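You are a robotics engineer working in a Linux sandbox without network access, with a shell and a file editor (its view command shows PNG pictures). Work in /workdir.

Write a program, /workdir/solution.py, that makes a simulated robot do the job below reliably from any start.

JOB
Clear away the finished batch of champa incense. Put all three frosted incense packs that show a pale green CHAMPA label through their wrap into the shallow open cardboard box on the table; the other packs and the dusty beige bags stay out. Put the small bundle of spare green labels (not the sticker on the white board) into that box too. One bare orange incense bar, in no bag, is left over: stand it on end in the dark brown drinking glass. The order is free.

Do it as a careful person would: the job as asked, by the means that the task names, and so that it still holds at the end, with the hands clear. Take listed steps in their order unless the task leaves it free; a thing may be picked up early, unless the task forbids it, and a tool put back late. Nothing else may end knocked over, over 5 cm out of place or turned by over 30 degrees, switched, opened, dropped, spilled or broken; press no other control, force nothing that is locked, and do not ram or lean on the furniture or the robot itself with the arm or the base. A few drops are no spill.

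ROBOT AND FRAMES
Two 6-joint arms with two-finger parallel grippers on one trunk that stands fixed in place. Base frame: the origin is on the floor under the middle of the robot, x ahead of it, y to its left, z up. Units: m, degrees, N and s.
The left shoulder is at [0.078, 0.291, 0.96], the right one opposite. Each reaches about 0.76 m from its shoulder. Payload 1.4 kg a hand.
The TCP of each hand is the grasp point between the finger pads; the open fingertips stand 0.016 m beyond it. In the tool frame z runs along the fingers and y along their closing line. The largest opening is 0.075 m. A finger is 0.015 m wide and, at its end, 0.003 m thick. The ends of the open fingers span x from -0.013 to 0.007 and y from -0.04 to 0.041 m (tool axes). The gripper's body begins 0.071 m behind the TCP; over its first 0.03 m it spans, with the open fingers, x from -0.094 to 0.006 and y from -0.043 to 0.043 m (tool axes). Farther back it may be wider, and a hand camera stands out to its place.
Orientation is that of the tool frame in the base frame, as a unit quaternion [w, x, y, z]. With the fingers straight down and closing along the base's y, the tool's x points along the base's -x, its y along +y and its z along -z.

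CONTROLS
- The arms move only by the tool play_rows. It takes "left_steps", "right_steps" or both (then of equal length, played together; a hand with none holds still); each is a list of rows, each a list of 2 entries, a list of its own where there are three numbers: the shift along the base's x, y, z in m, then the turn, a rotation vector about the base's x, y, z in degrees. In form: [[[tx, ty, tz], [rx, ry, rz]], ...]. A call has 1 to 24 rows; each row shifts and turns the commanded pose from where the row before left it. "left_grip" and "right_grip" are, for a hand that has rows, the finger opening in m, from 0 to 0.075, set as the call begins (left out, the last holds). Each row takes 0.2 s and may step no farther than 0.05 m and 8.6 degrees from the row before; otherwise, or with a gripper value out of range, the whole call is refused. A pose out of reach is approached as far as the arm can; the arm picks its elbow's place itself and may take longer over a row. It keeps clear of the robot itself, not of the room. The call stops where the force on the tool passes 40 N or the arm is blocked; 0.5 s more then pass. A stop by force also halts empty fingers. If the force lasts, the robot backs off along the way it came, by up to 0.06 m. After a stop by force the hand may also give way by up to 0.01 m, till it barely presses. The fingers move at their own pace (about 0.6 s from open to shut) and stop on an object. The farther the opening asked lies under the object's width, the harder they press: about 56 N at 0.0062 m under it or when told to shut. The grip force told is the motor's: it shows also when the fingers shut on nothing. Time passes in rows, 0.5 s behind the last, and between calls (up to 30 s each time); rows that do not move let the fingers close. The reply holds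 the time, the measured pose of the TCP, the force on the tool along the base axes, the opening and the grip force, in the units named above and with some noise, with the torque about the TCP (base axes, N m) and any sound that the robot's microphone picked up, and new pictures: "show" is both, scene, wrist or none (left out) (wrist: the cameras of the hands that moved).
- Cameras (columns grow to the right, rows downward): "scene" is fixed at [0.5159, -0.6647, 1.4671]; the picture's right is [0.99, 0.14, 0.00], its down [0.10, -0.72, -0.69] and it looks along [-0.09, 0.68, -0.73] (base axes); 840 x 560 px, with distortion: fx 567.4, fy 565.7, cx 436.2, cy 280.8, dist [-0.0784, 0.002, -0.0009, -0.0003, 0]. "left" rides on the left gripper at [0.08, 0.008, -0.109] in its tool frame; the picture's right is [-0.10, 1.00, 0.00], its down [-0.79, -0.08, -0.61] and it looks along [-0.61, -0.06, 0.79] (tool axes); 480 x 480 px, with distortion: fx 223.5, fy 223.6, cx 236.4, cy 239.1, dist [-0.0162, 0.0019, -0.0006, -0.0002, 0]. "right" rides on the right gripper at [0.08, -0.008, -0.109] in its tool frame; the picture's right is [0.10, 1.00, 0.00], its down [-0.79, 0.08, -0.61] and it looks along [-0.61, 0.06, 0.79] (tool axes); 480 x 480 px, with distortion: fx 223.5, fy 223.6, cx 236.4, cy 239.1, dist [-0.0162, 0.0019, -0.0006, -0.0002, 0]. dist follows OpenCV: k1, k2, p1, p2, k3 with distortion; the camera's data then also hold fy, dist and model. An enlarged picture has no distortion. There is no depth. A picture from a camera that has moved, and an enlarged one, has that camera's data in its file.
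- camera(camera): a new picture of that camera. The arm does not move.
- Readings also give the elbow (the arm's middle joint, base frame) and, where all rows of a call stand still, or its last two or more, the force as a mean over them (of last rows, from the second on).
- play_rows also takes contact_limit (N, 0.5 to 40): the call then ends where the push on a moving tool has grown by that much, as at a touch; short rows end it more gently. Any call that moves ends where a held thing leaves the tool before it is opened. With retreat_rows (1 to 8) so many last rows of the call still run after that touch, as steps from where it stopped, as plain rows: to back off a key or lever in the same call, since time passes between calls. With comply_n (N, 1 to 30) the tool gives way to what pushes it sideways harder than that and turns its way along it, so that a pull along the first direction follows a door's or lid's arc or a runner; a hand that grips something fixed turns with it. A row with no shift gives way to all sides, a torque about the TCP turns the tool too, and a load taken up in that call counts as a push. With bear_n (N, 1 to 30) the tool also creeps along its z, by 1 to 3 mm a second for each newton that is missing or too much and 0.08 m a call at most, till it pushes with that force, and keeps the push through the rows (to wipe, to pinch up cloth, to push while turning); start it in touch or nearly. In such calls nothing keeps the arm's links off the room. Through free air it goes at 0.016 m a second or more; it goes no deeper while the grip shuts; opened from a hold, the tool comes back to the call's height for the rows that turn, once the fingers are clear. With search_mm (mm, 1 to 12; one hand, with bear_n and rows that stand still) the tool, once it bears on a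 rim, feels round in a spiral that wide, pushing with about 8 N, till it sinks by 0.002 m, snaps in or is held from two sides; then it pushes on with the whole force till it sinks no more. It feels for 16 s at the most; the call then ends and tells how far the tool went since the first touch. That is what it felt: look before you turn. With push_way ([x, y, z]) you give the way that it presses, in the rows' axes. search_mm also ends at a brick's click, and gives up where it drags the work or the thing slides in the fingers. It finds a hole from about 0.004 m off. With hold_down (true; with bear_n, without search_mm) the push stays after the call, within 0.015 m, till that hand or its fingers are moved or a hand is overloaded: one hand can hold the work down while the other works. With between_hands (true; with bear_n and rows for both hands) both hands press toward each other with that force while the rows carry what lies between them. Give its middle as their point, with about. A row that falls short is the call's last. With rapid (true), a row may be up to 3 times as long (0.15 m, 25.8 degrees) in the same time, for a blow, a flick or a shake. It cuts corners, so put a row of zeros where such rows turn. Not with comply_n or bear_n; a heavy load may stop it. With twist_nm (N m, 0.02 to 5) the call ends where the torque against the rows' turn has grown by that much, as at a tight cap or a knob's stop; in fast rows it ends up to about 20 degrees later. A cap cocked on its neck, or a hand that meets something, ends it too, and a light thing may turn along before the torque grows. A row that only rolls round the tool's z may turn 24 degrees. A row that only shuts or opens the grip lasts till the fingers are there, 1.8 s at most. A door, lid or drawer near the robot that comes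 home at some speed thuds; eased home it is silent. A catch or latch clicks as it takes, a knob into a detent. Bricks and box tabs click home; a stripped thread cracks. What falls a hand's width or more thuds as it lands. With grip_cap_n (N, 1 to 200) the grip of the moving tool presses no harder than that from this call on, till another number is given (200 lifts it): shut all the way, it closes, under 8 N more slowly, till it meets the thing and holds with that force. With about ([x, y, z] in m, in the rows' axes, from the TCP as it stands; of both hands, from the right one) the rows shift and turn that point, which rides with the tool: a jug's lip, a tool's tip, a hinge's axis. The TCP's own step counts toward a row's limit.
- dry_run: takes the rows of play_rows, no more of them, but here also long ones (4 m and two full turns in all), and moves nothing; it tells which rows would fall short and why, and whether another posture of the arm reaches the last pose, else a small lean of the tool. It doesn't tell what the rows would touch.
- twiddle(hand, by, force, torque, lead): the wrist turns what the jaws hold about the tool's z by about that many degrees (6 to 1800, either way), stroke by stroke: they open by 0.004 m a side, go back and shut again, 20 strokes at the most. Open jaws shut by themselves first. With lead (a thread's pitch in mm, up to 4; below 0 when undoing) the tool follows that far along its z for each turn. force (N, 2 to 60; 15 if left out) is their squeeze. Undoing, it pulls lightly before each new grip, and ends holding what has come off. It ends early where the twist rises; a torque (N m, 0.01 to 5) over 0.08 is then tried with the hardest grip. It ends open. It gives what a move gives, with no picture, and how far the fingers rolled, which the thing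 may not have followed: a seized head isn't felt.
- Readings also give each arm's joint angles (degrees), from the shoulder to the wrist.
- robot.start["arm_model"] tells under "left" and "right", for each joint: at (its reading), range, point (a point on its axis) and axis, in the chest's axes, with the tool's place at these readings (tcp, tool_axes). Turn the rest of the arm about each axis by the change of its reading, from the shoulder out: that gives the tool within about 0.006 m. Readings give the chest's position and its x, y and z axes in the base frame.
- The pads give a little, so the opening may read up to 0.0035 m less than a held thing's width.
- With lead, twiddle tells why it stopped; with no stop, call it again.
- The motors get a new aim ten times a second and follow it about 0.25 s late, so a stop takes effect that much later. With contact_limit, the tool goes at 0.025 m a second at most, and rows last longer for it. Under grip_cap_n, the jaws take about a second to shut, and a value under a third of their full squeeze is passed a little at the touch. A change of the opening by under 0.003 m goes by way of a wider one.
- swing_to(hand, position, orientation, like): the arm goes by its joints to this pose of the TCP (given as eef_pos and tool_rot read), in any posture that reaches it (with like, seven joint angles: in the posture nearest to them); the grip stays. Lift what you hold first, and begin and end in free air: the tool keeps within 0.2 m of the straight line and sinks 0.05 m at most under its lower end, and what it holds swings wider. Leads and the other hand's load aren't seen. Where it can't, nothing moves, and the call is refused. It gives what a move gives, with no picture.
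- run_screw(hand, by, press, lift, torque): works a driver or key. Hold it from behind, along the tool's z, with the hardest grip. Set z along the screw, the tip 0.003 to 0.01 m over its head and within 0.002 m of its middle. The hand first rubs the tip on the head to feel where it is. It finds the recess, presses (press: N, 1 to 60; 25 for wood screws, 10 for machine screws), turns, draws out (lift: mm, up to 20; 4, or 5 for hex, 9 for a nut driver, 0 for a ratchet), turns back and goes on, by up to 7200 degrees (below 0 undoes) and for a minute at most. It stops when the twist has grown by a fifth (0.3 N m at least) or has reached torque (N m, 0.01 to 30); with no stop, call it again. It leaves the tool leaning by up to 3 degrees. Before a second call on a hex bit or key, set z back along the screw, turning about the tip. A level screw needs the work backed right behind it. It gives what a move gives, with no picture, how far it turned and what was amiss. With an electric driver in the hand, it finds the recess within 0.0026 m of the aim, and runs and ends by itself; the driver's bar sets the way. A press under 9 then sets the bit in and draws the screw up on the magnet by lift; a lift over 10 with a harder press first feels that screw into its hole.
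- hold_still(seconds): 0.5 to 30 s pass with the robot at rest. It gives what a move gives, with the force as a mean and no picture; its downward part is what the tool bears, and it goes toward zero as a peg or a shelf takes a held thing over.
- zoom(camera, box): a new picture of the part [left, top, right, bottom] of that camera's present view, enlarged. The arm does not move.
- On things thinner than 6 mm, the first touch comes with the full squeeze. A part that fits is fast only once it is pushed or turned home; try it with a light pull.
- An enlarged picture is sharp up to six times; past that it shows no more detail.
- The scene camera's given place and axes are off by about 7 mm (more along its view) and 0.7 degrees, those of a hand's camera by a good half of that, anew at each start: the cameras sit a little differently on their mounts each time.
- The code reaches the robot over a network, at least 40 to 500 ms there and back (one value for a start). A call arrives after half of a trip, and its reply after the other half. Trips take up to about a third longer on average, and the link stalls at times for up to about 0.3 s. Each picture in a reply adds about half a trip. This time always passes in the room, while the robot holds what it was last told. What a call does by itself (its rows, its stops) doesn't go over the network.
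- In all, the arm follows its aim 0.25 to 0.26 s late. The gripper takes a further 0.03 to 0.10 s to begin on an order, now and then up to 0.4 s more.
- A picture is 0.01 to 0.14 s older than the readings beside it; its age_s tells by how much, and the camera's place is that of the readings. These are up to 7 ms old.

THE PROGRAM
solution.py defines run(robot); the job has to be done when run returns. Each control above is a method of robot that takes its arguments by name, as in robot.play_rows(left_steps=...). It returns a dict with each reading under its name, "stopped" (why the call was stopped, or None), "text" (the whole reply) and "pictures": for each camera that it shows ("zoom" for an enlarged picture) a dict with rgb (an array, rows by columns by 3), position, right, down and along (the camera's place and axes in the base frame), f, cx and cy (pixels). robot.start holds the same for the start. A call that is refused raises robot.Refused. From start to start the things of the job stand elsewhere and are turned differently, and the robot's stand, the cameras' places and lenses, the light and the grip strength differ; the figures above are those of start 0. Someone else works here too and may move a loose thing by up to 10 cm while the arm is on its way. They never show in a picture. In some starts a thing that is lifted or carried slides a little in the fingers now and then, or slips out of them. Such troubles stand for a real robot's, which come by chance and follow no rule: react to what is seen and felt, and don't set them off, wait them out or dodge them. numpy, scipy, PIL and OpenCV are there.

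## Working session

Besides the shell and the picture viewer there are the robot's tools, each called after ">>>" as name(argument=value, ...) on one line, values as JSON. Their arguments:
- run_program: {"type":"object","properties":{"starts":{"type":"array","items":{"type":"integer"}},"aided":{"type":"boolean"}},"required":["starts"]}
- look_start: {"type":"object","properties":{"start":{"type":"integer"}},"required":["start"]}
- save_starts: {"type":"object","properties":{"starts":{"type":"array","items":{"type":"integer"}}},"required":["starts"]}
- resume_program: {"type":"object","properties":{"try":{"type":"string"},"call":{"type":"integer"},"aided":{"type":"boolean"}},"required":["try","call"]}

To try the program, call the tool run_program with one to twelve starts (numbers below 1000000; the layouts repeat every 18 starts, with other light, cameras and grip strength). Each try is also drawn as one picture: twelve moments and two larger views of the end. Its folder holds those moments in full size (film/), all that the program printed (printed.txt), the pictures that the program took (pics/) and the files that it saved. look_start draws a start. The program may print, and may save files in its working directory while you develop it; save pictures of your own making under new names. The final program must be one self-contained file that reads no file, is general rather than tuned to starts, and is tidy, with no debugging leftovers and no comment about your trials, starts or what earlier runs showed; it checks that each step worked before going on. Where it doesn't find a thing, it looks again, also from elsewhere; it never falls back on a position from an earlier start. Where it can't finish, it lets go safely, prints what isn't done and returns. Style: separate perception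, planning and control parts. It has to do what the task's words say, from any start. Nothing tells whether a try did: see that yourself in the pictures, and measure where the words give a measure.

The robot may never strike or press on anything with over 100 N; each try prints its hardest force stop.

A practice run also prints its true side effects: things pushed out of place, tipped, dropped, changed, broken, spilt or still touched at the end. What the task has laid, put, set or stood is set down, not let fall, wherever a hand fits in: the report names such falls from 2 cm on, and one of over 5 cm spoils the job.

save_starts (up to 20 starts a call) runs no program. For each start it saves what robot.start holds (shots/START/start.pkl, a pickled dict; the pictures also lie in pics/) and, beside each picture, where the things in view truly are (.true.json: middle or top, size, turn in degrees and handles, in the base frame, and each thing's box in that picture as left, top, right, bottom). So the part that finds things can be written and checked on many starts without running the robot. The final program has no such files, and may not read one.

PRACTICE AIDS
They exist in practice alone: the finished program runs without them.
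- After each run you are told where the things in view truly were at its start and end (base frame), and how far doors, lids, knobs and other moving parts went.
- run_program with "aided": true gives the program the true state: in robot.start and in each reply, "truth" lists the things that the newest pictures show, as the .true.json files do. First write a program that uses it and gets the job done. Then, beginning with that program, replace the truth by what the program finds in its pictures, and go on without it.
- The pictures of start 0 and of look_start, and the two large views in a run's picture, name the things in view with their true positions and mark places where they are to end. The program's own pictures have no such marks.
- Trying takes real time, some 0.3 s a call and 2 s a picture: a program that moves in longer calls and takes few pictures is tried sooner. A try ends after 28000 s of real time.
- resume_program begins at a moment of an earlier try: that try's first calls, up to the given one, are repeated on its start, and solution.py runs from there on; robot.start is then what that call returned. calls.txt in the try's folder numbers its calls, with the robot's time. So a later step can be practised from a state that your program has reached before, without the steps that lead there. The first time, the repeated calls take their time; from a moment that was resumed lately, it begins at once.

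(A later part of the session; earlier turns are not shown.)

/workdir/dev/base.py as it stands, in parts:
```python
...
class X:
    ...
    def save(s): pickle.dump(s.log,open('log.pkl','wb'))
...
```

>>> run_program(starts=[224,225,226,227,228,229,230,231,232,233,239,241], aided=false)

```text
start 224: the program ran to its end; ended at 260 s after 106 calls; force stops 0; side effects: none; picture: runs/032_start224/film.png
truly, at the start (base frame, m): incense bar middle [0.417, 0.062, 0.755], turned 122.0 degrees; tumbler top [0.638, 0.019, 0.754], turned -179.0 degrees; incense pack middle [0.478, 0.165, 0.757], turned -96.0 degrees; order box top [0.421, -0.167, 0.754], turned -109.0 degrees; incense pack middle [0.486, 0.201, 0.758], turned -97.0 degrees; bundle of champa labels middle [0.691, 0.198, 0.755], turned -100.0 degrees; incense pack middle [0.472, 0.242, 0.757], turned -97.0 degrees; tape strip middle [0.3, 0.029, 0.75], turned -84.0 degrees; open order box middle [0.421, -0.167, 0.785], turned -109.0 degrees; incense pack middle [0.465, 0.313, 0.757], turned -107.0 degrees; label slip middle [0.529, 0.115, 0.751]; incense pack middle [0.469, 0.352, 0.763], turned -106.0 degrees; incense pack middle [0.465, 0.392, 0.761], turned -106.0 degrees; dark brown glass tumbler middle [0.638, 0.019, 0.813], turned -179.0 degrees; packing tape roll middle [0.437, -0.421, 0.774], turned -90.0 degrees; sealed bundle of cellophane bags middle [0.454, 0.471, 0.752]
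truly, at the end (base frame, m): incense bar middle [0.649, 0.016, 0.839], turned 91.0 degrees; tumbler top [0.638, 0.019, 0.754], turned -179.0 degrees; incense pack middle [0.39, -0.188, 0.761], turned -108.0 degrees; order box top [0.422, -0.168, 0.754], turned -109.0 degrees; incense pack middle [0.418, -0.139, 0.762], turned -109.0 degrees; bundle of champa labels middle [0.372, -0.17, 0.787], turned 147.0 degrees; incense pack middle [0.415, -0.201, 0.774], turned -129.0 degrees; packing tape roll middle [0.437, -0.421, 0.774], turned -90.0 degrees; new cellophane bag middle [0.449, 0.477, 0.755]; sealed bundle of cellophane bags middle [0.454, 0.471, 0.752]; incense pack middle [0.465, 0.392, 0.761], turned -106.0 degrees; incense pack middle [0.469, 0.352, 0.763], turned -106.0 degrees; crumpled empty bag middle [0.448, 0.602, 0.762]; incense pack middle [0.465, 0.313, 0.757], turned -107.0 degrees; crumpled empty bag middle [0.509, 0.532, 0.757]; open order box middle [0.422, -0.168, 0.785], turned -109.0 degrees

start 225: the program ran to its end; ended at 408 s after 157 calls; force stops 0; side effects: none; picture: runs/032_start225/film.png
truly, at the start (base frame, m): incense bar middle [0.42, 0.02, 0.755], turned -90.0 degrees; tumbler top [0.607, -0.058, 0.754], turned -11.0 degrees; incense pack middle [0.335, 0.074, 0.757], turned -85.0 degrees; order box top [0.457, -0.269, 0.754], turned -89.0 degrees; incense pack middle [0.436, 0.151, 0.758], turned -97.0 degrees; bundle of champa labels middle [0.589, 0.148, 0.755], turned 16.0 degrees; incense pack middle [0.422, 0.192, 0.757], turned -97.0 degrees; tape strip middle [0.25, 0.035, 0.75], turned -90.0 degrees; tape strip middle [0.25, -0.021, 0.75], turned -84.0 degrees; open order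 box middle [0.457, -0.269, 0.785], turned -89.0 degrees; label slip middle [0.479, 0.065, 0.751]; incense pack middle [0.415, 0.263, 0.757], turned -107.0 degrees; incense pack middle [0.419, 0.302, 0.763], turned -106.0 degrees; dark brown glass tumbler middle [0.607, -0.058, 0.813], turned -11.0 degrees; incense pack middle [0.415, 0.342, 0.761], turned -106.0 degrees; packing tape roll middle [0.387, -0.471, 0.774], turned -90.0 degrees
truly, at the end (base frame, m): incense bar middle [0.593, -0.059, 0.837], turned 104.0 degrees; tumbler top [0.607, -0.058, 0.754], turned -11.0 degrees; incense pack middle [0.457, -0.233, 0.761], turned -91.0 degrees; order box top [0.457, -0.27, 0.754], turned -89.0 degrees; incense pack middle [0.455, -0.298, 0.762], turned 90.0 degrees; bundle of champa labels middle [0.38, -0.233, 0.773], turned -104.0 degrees; incense pack middle [0.442, -0.268, 0.776], turned 129.0 degrees; packing tape roll middle [0.387, -0.471, 0.774], turned -90.0 degrees; incense pack middle [0.415, 0.342, 0.761], turned -106.0 degrees; incense pack middle [0.419, 0.302, 0.763], turned -106.0 degrees; incense pack middle [0.415, 0.263, 0.757], turned -107.0 degrees; open order box middle [0.457, -0.27, 0.785], turned -89.0 degrees; new cellophane bag middle [0.438, -0.675, 0.75]; mobile phone middle [0.525, -0.565, 0.754], turned -82.0 degrees; new cellophane bag middle [0.438, -0.755, 0.75]

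start 226: the program ran to its end; ended at 368 s after 138 calls; force stops 1, the hardest at 40 N; side effects: none; picture: runs/032_start226/film.png
truly, at the start (base frame, m): incense bar middle [0.298, 0.075, 0.755], turned -63.0 degrees; tumbler top [0.561, -0.059, 0.754], turned -168.0 degrees; incense pack middle [0.378, 0.165, 0.757], turned -96.0 degrees; order box top [0.33, -0.123, 0.754], turned -79.0 degrees; incense pack middle [0.386, 0.201, 0.758], turned -97.0 degrees; bundle of champa labels middle [0.602, 0.2, 0.755], turned 70.0 degrees; incense pack middle [0.372, 0.242, 0.757], turned -97.0 degrees; open order box middle [0.33, -0.123, 0.785], turned -79.0 degrees; tape strip middle [0.2, 0.029, 0.75], turned -84.0 degrees; tape strip middle [0.2, 0.085, 0.75], turned -90.0 degrees; label slip middle [0.429, 0.115, 0.751]; incense pack middle [0.365, 0.313, 0.757], turned -107.0 degrees; incense pack middle [0.369, 0.352, 0.763], turned -106.0 degrees; incense pack middle [0.365, 0.392, 0.761], turned -106.0 degrees; dark brown glass tumbler middle [0.561, -0.059, 0.813], turned -168.0 degrees; small steel bowl middle [0.56, 0.288, 0.77], turned -90.0 degrees
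truly, at the end (base frame, m): incense bar middle [0.564, -0.059, 0.839], turned -156.0 degrees; tumbler top [0.561, -0.059, 0.754], turned -168.0 degrees; incense pack middle [0.332, -0.093, 0.761], turned -77.0 degrees; order box top [0.33, -0.123, 0.754], turned -79.0 degrees; incense pack middle [0.337, -0.162, 0.762], turned 101.0 degrees; bundle of champa labels middle [0.356, -0.079, 0.773], turned 40.0 degrees; incense pack middle [0.311, -0.127, 0.776], turned -121.0 degrees; packing tape roll middle [0.337, -0.421, 0.774], turned -90.0 degrees; new cellophane bag middle [0.349, 0.477, 0.755]; sealed bundle of cellophane bags middle [0.354, 0.471, 0.752]; incense pack middle [0.365, 0.392, 0.761], turned -106.0 degrees; incense pack middle [0.369, 0.352, 0.763], turned -106.0 degrees; crumpled empty bag middle [0.348, 0.602, 0.762]; crumpled empty bag middle [0.409, 0.532, 0.757]; incense pack middle [0.365, 0.313, 0.757], turned -107.0 degrees; new cellophane bag middle [0.388, -0.625, 0.75]

start 227: the program ran to its end; ended at 442 s after 138 calls; force stops 0; side effects: none; picture: runs/032_start227/film.png
truly, at the start (base frame, m): incense bar middle [0.381, 0.067, 0.755], turned -127.0 degrees; tumbler top [0.618, -0.021, 0.754], turned -12.0 degrees; incense pack middle [0.428, 0.165, 0.757], turned -96.0 degrees; order box top [0.356, -0.165, 0.754], turned -100.0 degrees; incense pack middle [0.436, 0.201, 0.758], turned -97.0 degrees; bundle of champa labels middle [0.657, 0.192, 0.755], turned 178.0 degrees; incense pack middle [0.422, 0.242, 0.757], turned -97.0 degrees; tape strip middle [0.25, 0.085, 0.75], turned -90.0 degrees; open order box middle [0.356, -0.165, 0.785], turned -100.0 degrees; tape strip middle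 [0.25, 0.029, 0.75], turned -84.0 degrees; label slip middle [0.479, 0.115, 0.751]; incense pack middle [0.415, 0.313, 0.757], turned -107.0 degrees; incense pack middle [0.419, 0.352, 0.763], turned -106.0 degrees; incense pack middle [0.415, 0.392, 0.761], turned -106.0 degrees; dark brown glass tumbler middle [0.618, -0.021, 0.813], turned -12.0 degrees; small steel bowl middle [0.61, 0.288, 0.77], turned -90.0 degrees
truly, at the end (base frame, m): incense bar middle [0.626, -0.015, 0.839], turned 89.0 degrees; tumbler top [0.618, -0.021, 0.754], turned -12.0 degrees; incense pack middle [0.354, -0.134, 0.761], turned -100.0 degrees; order box top [0.356, -0.165, 0.754], turned -100.0 degrees; incense pack middle [0.36, -0.205, 0.762], turned 78.0 degrees; bundle of champa labels middle [0.446, -0.212, 0.776], turned 139.0 degrees; incense pack middle [0.351, -0.174, 0.776], turned -62.0 degrees; packing tape roll middle [0.387, -0.421, 0.774], turned -90.0 degrees; new cellophane bag middle [0.399, 0.477, 0.755]; sealed bundle of cellophane bags middle [0.404, 0.471, 0.752]; incense pack middle [0.415, 0.392, 0.761], turned -106.0 degrees; incense pack middle [0.419, 0.352, 0.763], turned -106.0 degrees; incense pack middle [0.415, 0.313, 0.757], turned -107.0 degrees; new cellophane bag middle [0.438, -0.625, 0.75]; open order box middle [0.356, -0.165, 0.785], turned -100.0 degrees; mobile phone middle [0.525, -0.515, 0.754], turned -82.0 degrees
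Another try is needed: it has slipped from the fingers.
Another try is needed: it is not where it was seen.

start 228: the program ran to its end; ended at 345 s after 145 calls; force stops 0; side effects: none; picture: runs/032_start228/film.png
truly, at the start (base frame, m): incense bar middle [0.396, 0.025, 0.755], turned -115.0 degrees; tumbler top [0.673, -0.054, 0.754], turned -27.0 degrees; incense pack middle [0.478, 0.115, 0.757], turned -96.0 degrees; order box top [0.443, -0.171, 0.754], turned -88.0 degrees; incense pack middle [0.486, 0.151, 0.758], turned -97.0 degrees; bundle of champa labels middle [0.616, 0.063, 0.755], turned 44.0 degrees; incense pack middle [0.472, 0.192, 0.757], turned -97.0 degrees; open order box middle [0.443, -0.171, 0.785], turned -88.0 degrees; incense pack middle [0.465, 0.263, 0.757], turned -107.0 degrees; label slip middle [0.529, 0.065, 0.751]; incense pack middle [0.469, 0.302, 0.763], turned -106.0 degrees; incense pack middle [0.465, 0.342, 0.761], turned -106.0 degrees
truly, at the end (base frame, m): incense bar middle [0.686, -0.052, 0.839], turned 72.0 degrees; incense pack middle [0.441, -0.135, 0.761], turned 93.0 degrees; order box top [0.443, -0.168, 0.754], turned -88.0 degrees; incense pack middle [0.445, -0.192, 0.762], turned -88.0 degrees; bundle of champa labels middle [0.394, -0.162, 0.781], turned -14.0 degrees; incense pack middle [0.436, -0.179, 0.777], turned 139.0 degrees; packing tape roll middle [0.437, -0.471, 0.774], turned -90.0 degrees; new cellophane bag middle [0.449, 0.427, 0.755]; sealed bundle of cellophane bags middle [0.454, 0.421, 0.752]; crumpled empty bag middle [0.448, 0.552, 0.762]; incense pack middle [0.465, 0.342, 0.761], turned -106.0 degrees; incense pack middle [0.469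, 0.302, 0.763], turned -106.0 degrees; crumpled empty bag middle [0.509, 0.482, 0.757]; incense pack middle [0.465, 0.263, 0.757], turned -107.0 degrees; open order box middle [0.443, -0.168, 0.785], turned -88.0 degrees; new cellophane bag middle [0.488, -0.675, 0.75]

start 229: the program ran to its end; ended at 271 s after 97 calls; force stops 0; side effects: none; picture: runs/032_start229/film.png
truly, at the start (base frame, m): incense bar middle [0.371, 0.032, 0.755], turned -90.0 degrees; tumbler top [0.597, -0.093, 0.754], turned 38.0 degrees; incense pack middle [0.428, 0.115, 0.757], turned -96.0 degrees; order box top [0.413, -0.128, 0.754], turned 4.0 degrees; incense pack middle [0.436, 0.151, 0.758], turned -97.0 degrees; bundle of champa labels middle [0.555, 0.046, 0.755], turned -72.0 degrees; incense pack middle [0.422, 0.192, 0.757], turned -97.0 degrees; open order box middle [0.413, -0.128, 0.785], turned 4.0 degrees; tape strip middle [0.25, -0.021, 0.75], turned -84.0 degrees; tape strip middle [0.25, 0.035, 0.75], turned -90.0 degrees; incense pack middle [0.415, 0.263, 0.757], turned -107.0 degrees; incense pack middle [0.419, 0.302, 0.763], turned -106.0 degrees; incense pack middle [0.415, 0.342, 0.761], turned -106.0 degrees; label slip middle [0.479, 0.065, 0.751]; dark brown glass tumbler middle [0.597, -0.093, 0.813], turned 38.0 degrees; sealed bundle of cellophane bags middle [0.404, 0.421, 0.752]
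truly, at the end (base frame, m): incense bar middle [0.612, -0.082, 0.839], turned 105.0 degrees; incense pack middle [0.444, -0.107, 0.761], turned -178.0 degrees; order box top [0.41, -0.129, 0.754], turned 4.0 degrees; incense pack middle [0.386, -0.142, 0.762], turned -176.0 degrees; bundle of champa labels middle [0.411, -0.213, 0.775], turned -76.0 degrees; incense pack middle [0.419, -0.121, 0.776], turned -135.0 degrees; packing tape roll middle [0.387, -0.471, 0.774], turned -90.0 degrees; new cellophane bag middle [0.399, 0.427, 0.755]; sealed bundle of cellophane bags middle [0.404, 0.421, 0.752]; incense pack middle [0.415, 0.342, 0.761], turned -106.0 degrees; incense pack middle [0.419, 0.302, 0.763], turned -106.0 degrees; incense pack middle [0.415, 0.263, 0.757], turned -107.0 degrees; new cellophane bag middle [0.438, -0.675, 0.75]; mobile phone middle [0.525, -0.565, 0.754], turned -82.0 degrees; open order box middle [0.41, -0.129, 0.785], turned 4.0 degrees; new cellophane bag middle [0.438, -0.755, 0.75]

start 230: the program ran to its end; ended at 352 s after 130 calls; force stops 0; side effects: none; picture: runs/032_start230/film.png
truly, at the start (base frame, m): incense bar middle [0.368, 0.106, 0.755], turned -91.0 degrees; incense pack middle [0.428, 0.165, 0.757], turned -96.0 degrees; order box top [0.44, -0.144, 0.754], turned 180.0 degrees; incense pack middle [0.436, 0.202, 0.758], turned -97.0 degrees; bundle of champa labels middle [0.52, 0.038, 0.755], turned -98.0 degrees; incense pack middle [0.422, 0.242, 0.757], turned -97.0 degrees; tape strip middle [0.25, 0.085, 0.75], turned -90.0 degrees; tape strip middle [0.25, 0.029, 0.75], turned -84.0 degrees; open order box middle [0.44, -0.144, 0.785], turned 180.0 degrees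; incense pack middle [0.415, 0.313, 0.757], turned -107.0 degrees; label slip middle [0.479, 0.115, 0.75]; incense pack middle [0.419, 0.352, 0.763], turned -106.0 degrees; incense pack middle [0.415, 0.392, 0.761], turned -106.0 degrees; sealed bundle of cellophane bags middle [0.404, 0.471, 0.752]; new cellophane bag middle [0.399, 0.477, 0.755]; dark brown glass tumbler middle [0.615, -0.016, 0.813], turned -80.0 degrees
truly, at the end (base frame, m): incense bar middle [0.626, -0.026, 0.839], turned -149.0 degrees; tumbler top [0.615, -0.016, 0.754], turned -80.0 degrees; incense pack middle [0.412, -0.138, 0.761], turned 179.0 degrees; order box top [0.44, -0.144, 0.754], turned 180.0 degrees; incense pack middle [0.474, -0.135, 0.762], turned 0.0 degrees; bundle of champa labels middle [0.483, -0.078, 0.776], turned -76.0 degrees; incense pack middle [0.434, -0.136, 0.776], turned -150.0 degrees; packing tape roll middle [0.387, -0.421, 0.774], turned -90.0 degrees; new cellophane bag middle [0.399, 0.477, 0.755]; sealed bundle of cellophane bags middle [0.404, 0.471, 0.752]; incense pack middle [0.415, 0.392, 0.761], turned -106.0 degrees; incense pack middle [0.419, 0.352, 0.763], turned -106.0 degrees; incense pack middle [0.415, 0.313, 0.757], turned -107.0 degrees; crumpled empty bag middle [0.398, 0.603, 0.762]; crumpled empty bag middle [0.459, 0.532, 0.757]; new cellophane bag middle [0.438, -0.625, 0.75]

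start 231: the program ran to its end; ended at 395 s after 152 calls; force stops 0; side effects: none; picture: runs/032_start231/film.png
truly, at the start (base frame, m): incense bar middle [0.495, 0.011, 0.755], turned 82.0 degrees; tumbler top [0.677, -0.083, 0.754], turned -152.0 degrees; incense pack middle [0.478, 0.115, 0.757], turned -96.0 degrees; order box top [0.406, -0.238, 0.754], turned -11.0 degrees; incense pack middle [0.486, 0.151, 0.758], turned -97.0 degrees; bundle of champa labels middle [0.659, 0.144, 0.755], turned 24.0 degrees; incense pack middle [0.472, 0.192, 0.757], turned -97.0 degrees; open order box middle [0.406, -0.238, 0.785], turned -11.0 degrees; tape strip middle [0.3, 0.035, 0.75], turned -90.0 degrees; incense pack middle [0.465, 0.263, 0.757], turned -107.0 degrees; incense pack middle [0.469, 0.302, 0.763], turned -106.0 degrees; label slip middle [0.529, 0.065, 0.751]; incense pack middle [0.465, 0.342, 0.761], turned -106.0 degrees; sealed bundle of cellophane bags middle [0.454, 0.421, 0.752]; new cellophane bag middle [0.449, 0.427, 0.755]; packing tape roll middle [0.437, -0.471, 0.774], turned -90.0 degrees
truly, at the end (base frame, m): incense bar middle [0.686, -0.082, 0.839], turned -90.0 degrees; tumbler top [0.677, -0.083, 0.754], turned -152.0 degrees; incense pack middle [0.439, -0.253, 0.761], turned 168.0 degrees; order box top [0.405, -0.238, 0.754], turned -11.0 degrees; incense pack middle [0.375, -0.243, 0.762], turned 169.0 degrees; bundle of champa labels middle [0.454, -0.22, 0.773], turned -72.0 degrees; incense pack middle [0.402, -0.248, 0.776], turned 29.0 degrees; packing tape roll middle [0.437, -0.471, 0.774], turned -90.0 degrees; new cellophane bag middle [0.449, 0.427, 0.755]; sealed bundle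 of cellophane bags middle [0.454, 0.421, 0.752]; open order box middle [0.405, -0.238, 0.785], turned -11.0 degrees; crumpled empty bag middle [0.448, 0.552, 0.762]; incense pack middle [0.465, 0.342, 0.761], turned -106.0 degrees; incense pack middle [0.469, 0.302, 0.763], turned -106.0 degrees; crumpled empty bag middle [0.509, 0.482, 0.757]; incense pack middle [0.465, 0.263, 0.757], turned -107.0 degrees
Another try is needed: it is not where it was seen.

start 232: the program ran to its end; ended at 331 s after 136 calls; force stops 0; side effects: none; picture: runs/032_start232/film.png
truly, at the start (base frame, m): incense bar middle [0.406, 0.079, 0.755], turned 94.0 degrees; tumbler top [0.638, -0.094, 0.754], turned 174.0 degrees; incense pack middle [0.428, 0.165, 0.757], turned -96.0 degrees; order box top [0.445, -0.099, 0.754], turned 11.0 degrees; incense pack middle [0.436, 0.201, 0.758], turned -97.0 degrees; bundle of champa labels middle [0.582, 0.188, 0.755], turned -35.0 degrees; incense pack middle [0.422, 0.242, 0.757], turned -97.0 degrees; tape strip middle [0.25, 0.029, 0.75], turned -84.0 degrees; tape strip middle [0.25, 0.085, 0.75], turned -90.0 degrees; open order box middle [0.445, -0.099, 0.785], turned 11.0 degrees; incense pack middle [0.415, 0.313, 0.757], turned -107.0 degrees; label slip middle [0.479, 0.115, 0.751]; incense pack middle [0.419, 0.352, 0.763], turned -106.0 degrees; incense pack middle [0.415, 0.392, 0.761], turned -106.0 degrees; sealed bundle of cellophane bags middle [0.404, 0.471, 0.752]; new cellophane bag middle [0.399, 0.477, 0.755]
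truly, at the end (base frame, m): incense bar middle [0.655, -0.086, 0.839], turned -90.0 degrees; tumbler top [0.638, -0.094, 0.754], turned 174.0 degrees; incense pack middle [0.406, -0.091, 0.761], turned -171.0 degrees; order box top [0.445, -0.1, 0.754], turned 11.0 degrees; incense pack middle [0.45, -0.077, 0.775], turned 152.0 degrees; bundle of champa labels middle [0.405, -0.037, 0.773], turned -164.0 degrees; incense pack middle [0.474, -0.077, 0.761], turned -170.0 degrees; packing tape roll middle [0.387, -0.421, 0.774], turned -90.0 degrees; incense pack middle [0.415, 0.392, 0.761], turned -106.0 degrees; incense pack middle [0.419, 0.352, 0.763], turned -106.0 degrees; incense pack middle [0.415, 0.313, 0.757], turned -107.0 degrees; new cellophane bag middle [0.438, -0.625, 0.75]; mobile phone middle [0.525, -0.515, 0.754], turned -82.0 degrees; new cellophane bag middle [0.438, -0.705, 0.75]

start 233: the program ran to its end; ended at 361 s after 138 calls; force stops 0; side effects: none; picture: runs/032_start233/film.png
truly, at the start (base frame, m): incense bar middle [0.375, 0.012, 0.755], turned -110.0 degrees; tumbler top [0.63, -0.128, 0.754], turned -55.0 degrees; incense pack middle [0.428, 0.115, 0.757], turned -96.0 degrees; order box top [0.395, -0.252, 0.754], turned -99.0 degrees; incense pack middle [0.436, 0.151, 0.758], turned -97.0 degrees; bundle of champa labels middle [0.566, 0.065, 0.755], turned 66.0 degrees; incense pack middle [0.422, 0.192, 0.757], turned -97.0 degrees; tape strip middle [0.25, 0.035, 0.75], turned -90.0 degrees; open order box middle [0.395, -0.252, 0.785], turned -99.0 degrees; label slip middle [0.479, 0.065, 0.751]; incense pack middle [0.415, 0.263, 0.757], turned -107.0 degrees; incense pack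 middle [0.419, 0.302, 0.763], turned -106.0 degrees; packing tape roll middle [0.387, -0.471, 0.774], turned -90.0 degrees; incense pack middle [0.415, 0.342, 0.761], turned -106.0 degrees; dark brown glass tumbler middle [0.63, -0.128, 0.813], turned -55.0 degrees
truly, at the end (base frame, m): incense bar middle [0.643, -0.122, 0.839], turned 74.0 degrees; incense pack middle [0.385, -0.216, 0.761], turned -99.0 degrees; order box top [0.395, -0.252, 0.754], turned -99.0 degrees; incense pack middle [0.376, -0.249, 0.775], turned 120.0 degrees; bundle of champa labels middle [0.328, -0.202, 0.773], turned -40.0 degrees; incense pack middle [0.391, -0.278, 0.761], turned 79.0 degrees; packing tape roll middle [0.387, -0.471, 0.774], turned -90.0 degrees; new cellophane bag middle [0.399, 0.427, 0.755]; sealed bundle of cellophane bags middle [0.404, 0.421, 0.752]; crumpled empty bag middle [0.398, 0.552, 0.762]; incense pack middle [0.415, 0.342, 0.761], turned -106.0 degrees; incense pack middle [0.419, 0.302, 0.763], turned -106.0 degrees; crumpled empty bag middle [0.459, 0.482, 0.757]; open order box middle [0.395, -0.252, 0.785], turned -99.0 degrees; incense pack middle [0.415, 0.263, 0.757], turned -107.0 degrees; mobile phone middle [0.525, -0.565, 0.754], turned -82.0 degrees

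start 239: the program ran to its end; ended at 402 s after 157 calls; force stops 0; side effects: none; picture: runs/032_start239/film.png
truly, at the start (base frame, m): incense bar middle [0.47, 0.02, 0.755], turned -90.0 degrees; tumbler top [0.656, -0.073, 0.754], turned -81.0 degrees; incense pack middle [0.478, 0.115, 0.757], turned -96.0 degrees; order box top [0.47, -0.169, 0.754], turned 9.0 degrees; incense pack middle [0.486, 0.152, 0.758], turned -97.0 degrees; bundle of champa labels middle [0.691, 0.136, 0.755], turned -24.0 degrees; incense pack middle [0.472, 0.192, 0.757], turned -97.0 degrees; tape strip middle [0.3, -0.021, 0.75], turned -84.0 degrees; tape strip middle [0.3, 0.035, 0.75], turned -90.0 degrees; incense pack middle [0.465, 0.263, 0.757], turned -107.0 degrees; open order box middle [0.47, -0.169, 0.785], turned 9.0 degrees; incense pack middle [0.469, 0.302, 0.763], turned -106.0 degrees; incense pack middle [0.465, 0.342, 0.761], turned -106.0 degrees; label slip middle [0.529, 0.065, 0.751]; new cellophane bag middle [0.449, 0.427, 0.755]; sealed bundle of cellophane bags middle [0.454, 0.421, 0.752]
truly, at the end (base frame, m): incense bar middle [0.667, -0.08, 0.839], turned -139.0 degrees; incense pack middle [0.434, -0.161, 0.761], turned -170.0 degrees; order box top [0.471, -0.169, 0.754], turned 9.0 degrees; incense pack middle [0.499, -0.151, 0.762], turned 10.0 degrees; bundle of champa labels middle [0.498, -0.157, 0.789], turned -81.0 degrees; incense pack middle [0.495, -0.175, 0.777], turned 141.0 degrees; packing tape roll middle [0.437, -0.471, 0.774], turned -90.0 degrees; new cellophane bag middle [0.449, 0.427, 0.755]; sealed bundle of cellophane bags middle [0.454, 0.421, 0.752]; crumpled empty bag middle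 [0.448, 0.553, 0.762]; incense pack middle [0.465, 0.342, 0.761], turned -106.0 degrees; incense pack middle [0.469, 0.302, 0.763], turned -106.0 degrees; crumpled empty bag middle [0.509, 0.482, 0.757]; incense pack middle [0.465, 0.263, 0.757], turned -107.0 degrees; new cellophane bag middle [0.488, -0.675, 0.75]; open order box middle [0.471, -0.169, 0.785], turned 9.0 degrees

start 241: the program ran to its end; ended at 365 s after 127 calls; force stops 0; side effects: none; picture: runs/032_start241/film.png
truly, at the start (base frame, m): incense bar middle [0.304, 0.036, 0.755], turned 2.0 degrees; tumbler top [0.631, -0.11, 0.754], turned 118.0 degrees; incense pack middle [0.428, 0.115, 0.757], turned -96.0 degrees; order box top [0.392, -0.246, 0.754], turned 19.0 degrees; incense pack middle [0.436, 0.151, 0.758], turned -97.0 degrees; bundle of champa labels middle [0.613, 0.139, 0.755], turned 158.0 degrees; incense pack middle [0.422, 0.192, 0.757], turned -97.0 degrees; tape strip middle [0.25, 0.035, 0.75], turned -90.0 degrees; open order box middle [0.392, -0.246, 0.785], turned 19.0 degrees; tape strip middle [0.25, -0.021, 0.75], turned -84.0 degrees; incense pack middle [0.415, 0.263, 0.757], turned -107.0 degrees; label slip middle [0.479, 0.065, 0.751]; incense pack middle [0.419, 0.302, 0.763], turned -106.0 degrees; incense pack middle [0.415, 0.342, 0.761], turned -106.0 degrees; packing tape roll middle [0.387, -0.471, 0.774], turned -90.0 degrees; dark brown glass tumbler middle [0.631, -0.11, 0.813], turned 118.0 degrees
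truly, at the end (base frame, m): incense bar middle [0.651, -0.112, 0.838], turned -100.0 degrees; tumbler top [0.631, -0.11, 0.754], turned 118.0 degrees; incense pack middle [0.425, -0.224, 0.761], turned -161.0 degrees; order box top [0.393, -0.246, 0.754], turned 19.0 degrees; incense pack middle [0.362, -0.256, 0.762], turned -161.0 degrees; bundle of champa labels middle [0.403, -0.179, 0.773], turned 19.0 degrees; incense pack middle [0.382, -0.225, 0.776], turned 59.0 degrees; packing tape roll middle [0.387, -0.471, 0.774], turned -90.0 degrees; new cellophane bag middle [0.399, 0.427, 0.755]; sealed bundle of cellophane bags middle [0.404, 0.421, 0.752]; crumpled empty bag middle [0.398, 0.552, 0.762]; incense pack middle [0.415, 0.342, 0.761], turned -106.0 degrees; incense pack middle [0.419, 0.302, 0.763], turned -106.0 degrees; open order box middle [0.393, -0.246, 0.785], turned 19.0 degrees; incense pack middle [0.415, 0.263, 0.757], turned -107.0 degrees; new cellophane bag middle [0.438, -0.675, 0.75]
```

```bash
cd /workdir/dev; cmp ../solution.py final_f.py && cmp ../solution.py ../runs/032_start224/solution.py && echo same; cat t52.py; python t52.py 032; for d in ../runs/032_*; do echo "$d: $(cat $d/printed.txt | tr '\n' ' ')"; done; grep -niE 'stop|force' ../runs/032_start226/calls.txt | head; ls ../runs/032_start227/pics | grep 'scene.png' | tr '\n' ' '
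```

```text
same
import glob, cv2, numpy as np, sys
tiles=[]
for d in sorted(glob.glob(f'../runs/{sys.argv[1]}_start*')):
    f=sorted(glob.glob(d+'/pics/*_scene.png'))[-1]
    im=cv2.imread(f)[90:560,200:720]
    im=cv2.resize(im,(468,423),interpolation=cv2.INTER_AREA)
    cv2.putText(im,d.split('start')[1],(5,22),0,0.8,(0,255,255),2); tiles.append(im)
while len(tiles)%4: tiles.append(np.zeros_like(tiles[0]))
cv2.imwrite('../pics/v.png',np.vstack([np.hstack(tiles[i:i+4]) for i in range(0,len(tiles),4)]))
../runs/032_start224: 
../runs/032_start225: 
../runs/032_start226: 
../runs/032_start227: Another try is needed: it has slipped from the fingers. Another try is needed: it is not where it was seen. 
../runs/032_start228: 
../runs/032_start229: 
../runs/032_start230: 
../runs/032_start231: Another try is needed: it is not where it was seen. 
../runs/032_start232: 
../runs/032_start233: 
../runs/032_start239: 
../runs/032_start241: 
000_scene.png 003_scene.png 009_scene.png 010_scene.png 016_scene.png 018_scene.png 026_scene.png 028_scene.png 029_scene.png 038_scene.png 044_scene.png 045_scene.png 053_scene.png 054_scene.png 055_scene.png 062_scene.png 069_scene.png 070_scene.png 071_scene.png 076_scene.png 081_scene.png 085_scene.png 086_scene.png 088_scene.png 092_scene.png 093_scene.png 098_scene.png 103_scene.png 107_scene.png 108_scene.png 113_scene.png 118_scene.png 119_scene.png 120_scene.png 126_scene.png 132_scene.png 133_scene.png 134_scene.png 140_scene.png 146_scene.png 
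```

View /workdir/pics/v.png

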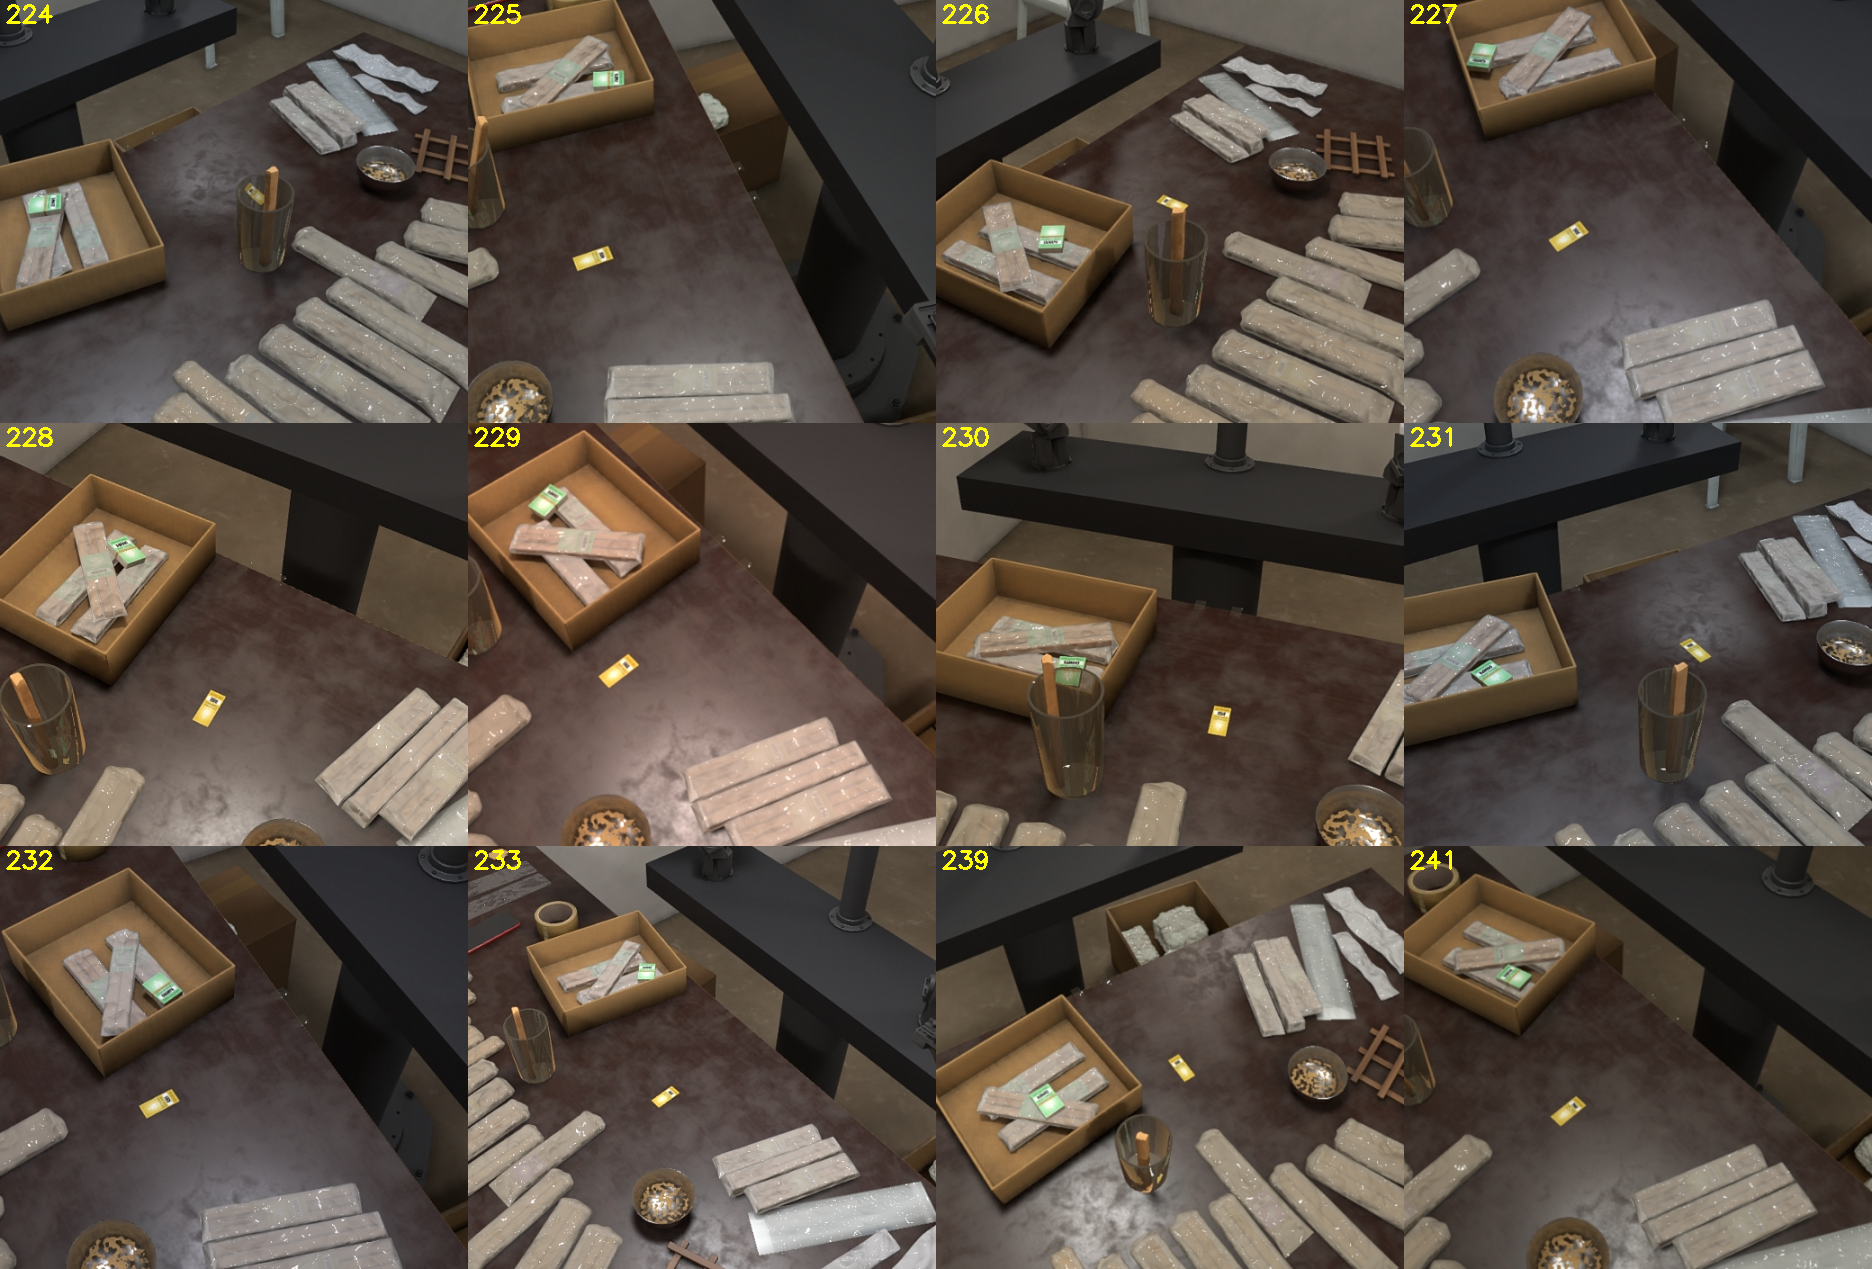

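```bash
cd /workdir; python - <<'E'
from PIL import Image, ImageDraw
d='runs/032_start227/pics/'
ns=(69,81,85,86,88,92,93,98,103,107,113,118)
W=Image.new('RGB',(1680,840))
for k,n in enumerate(ns):
    im=Image.open(f'{d}{n:03d}_scene.png').convert('RGB').resize((420,280),Image.LANCZOS); ImageDraw.Draw(im).text((4,4),str(n),fill='yellow'); W.paste(im,(k%4*420,k//4*280))
W.save('pics/v.png')
E
ls runs/032_start226 runs/032_start226/film; head -3 runs/032_start226/calls.txt; awk 'NF>4' runs/032_start226/calls.txt | head; awk 'length>120' solution.py | wc -l; grep -nE 'open\(|pickle|imwrite|truth|_spy|_say' solution.py | head
```

```text
runs/032_start226:
calls.txt
film
film.png
pics
printed.txt
solution.py

runs/032_start226/film:
00_0s.png
01_39s.png
02_57s.png
03_92s.png
04_122s.png
05_145s.png
06_172s.png
07_214s.png
08_261s.png
09_299s.png
10_340s.png
11_368s.png
1 1.9 s play_rows
2 4.2 s play_rows
3 8.0 s play_rows
0
```

View /workdir/pics/v.png

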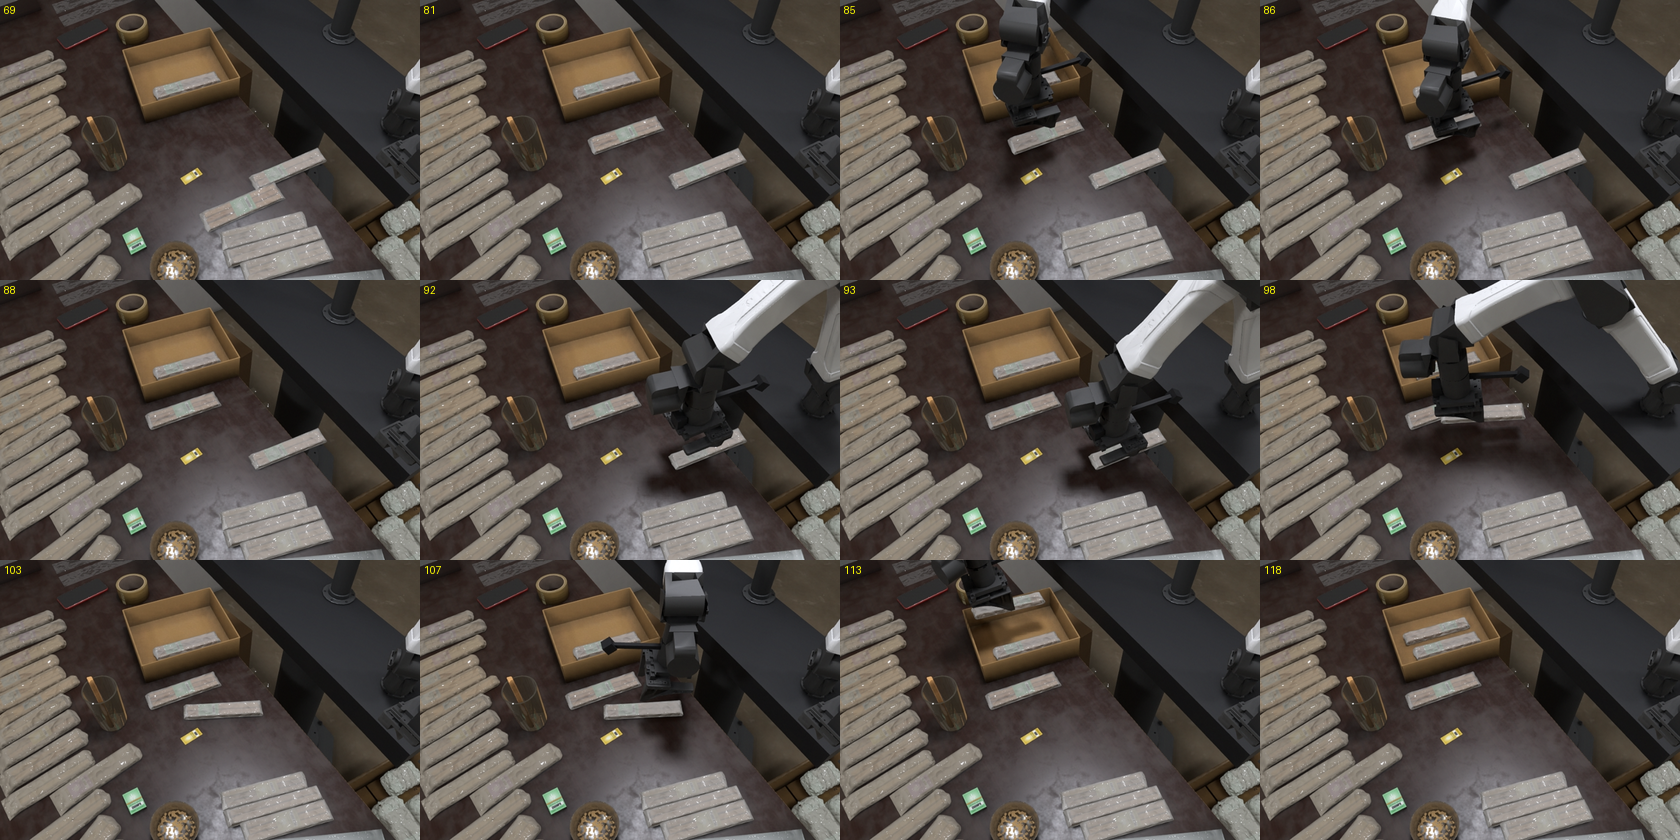

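```bash
cd /workdir; python - <<'E'
from PIL import Image, ImageDraw
d='runs/032_start227/pics/'
ns=(3,10,16,26,29,38,44,45,53,55,62,69)
W=Image.new('RGB',(1680,840))
for k,n in enumerate(ns):
    im=Image.open(f'{d}{n:03d}_scene.png').convert('RGB').resize((420,280),Image.LANCZOS); ImageDraw.Draw(im).text((4,4),str(n),fill='yellow'); W.paste(im,(k%4*420,k//4*280))
W.save('pics/v.png')
E
```

```text
(no output)
```

View /workdir/pics/v.png

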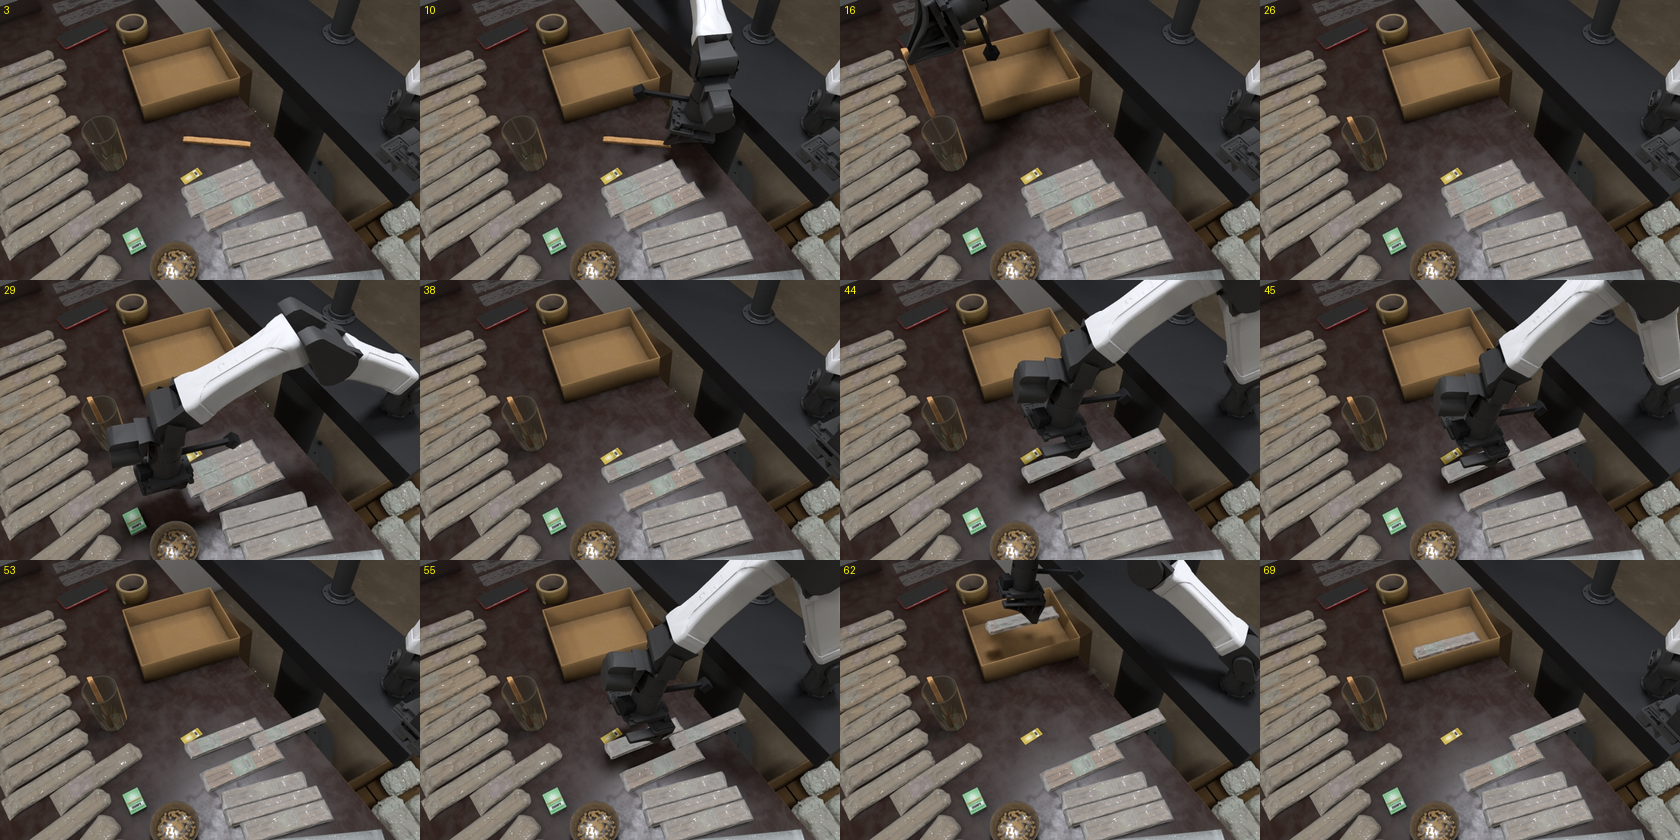

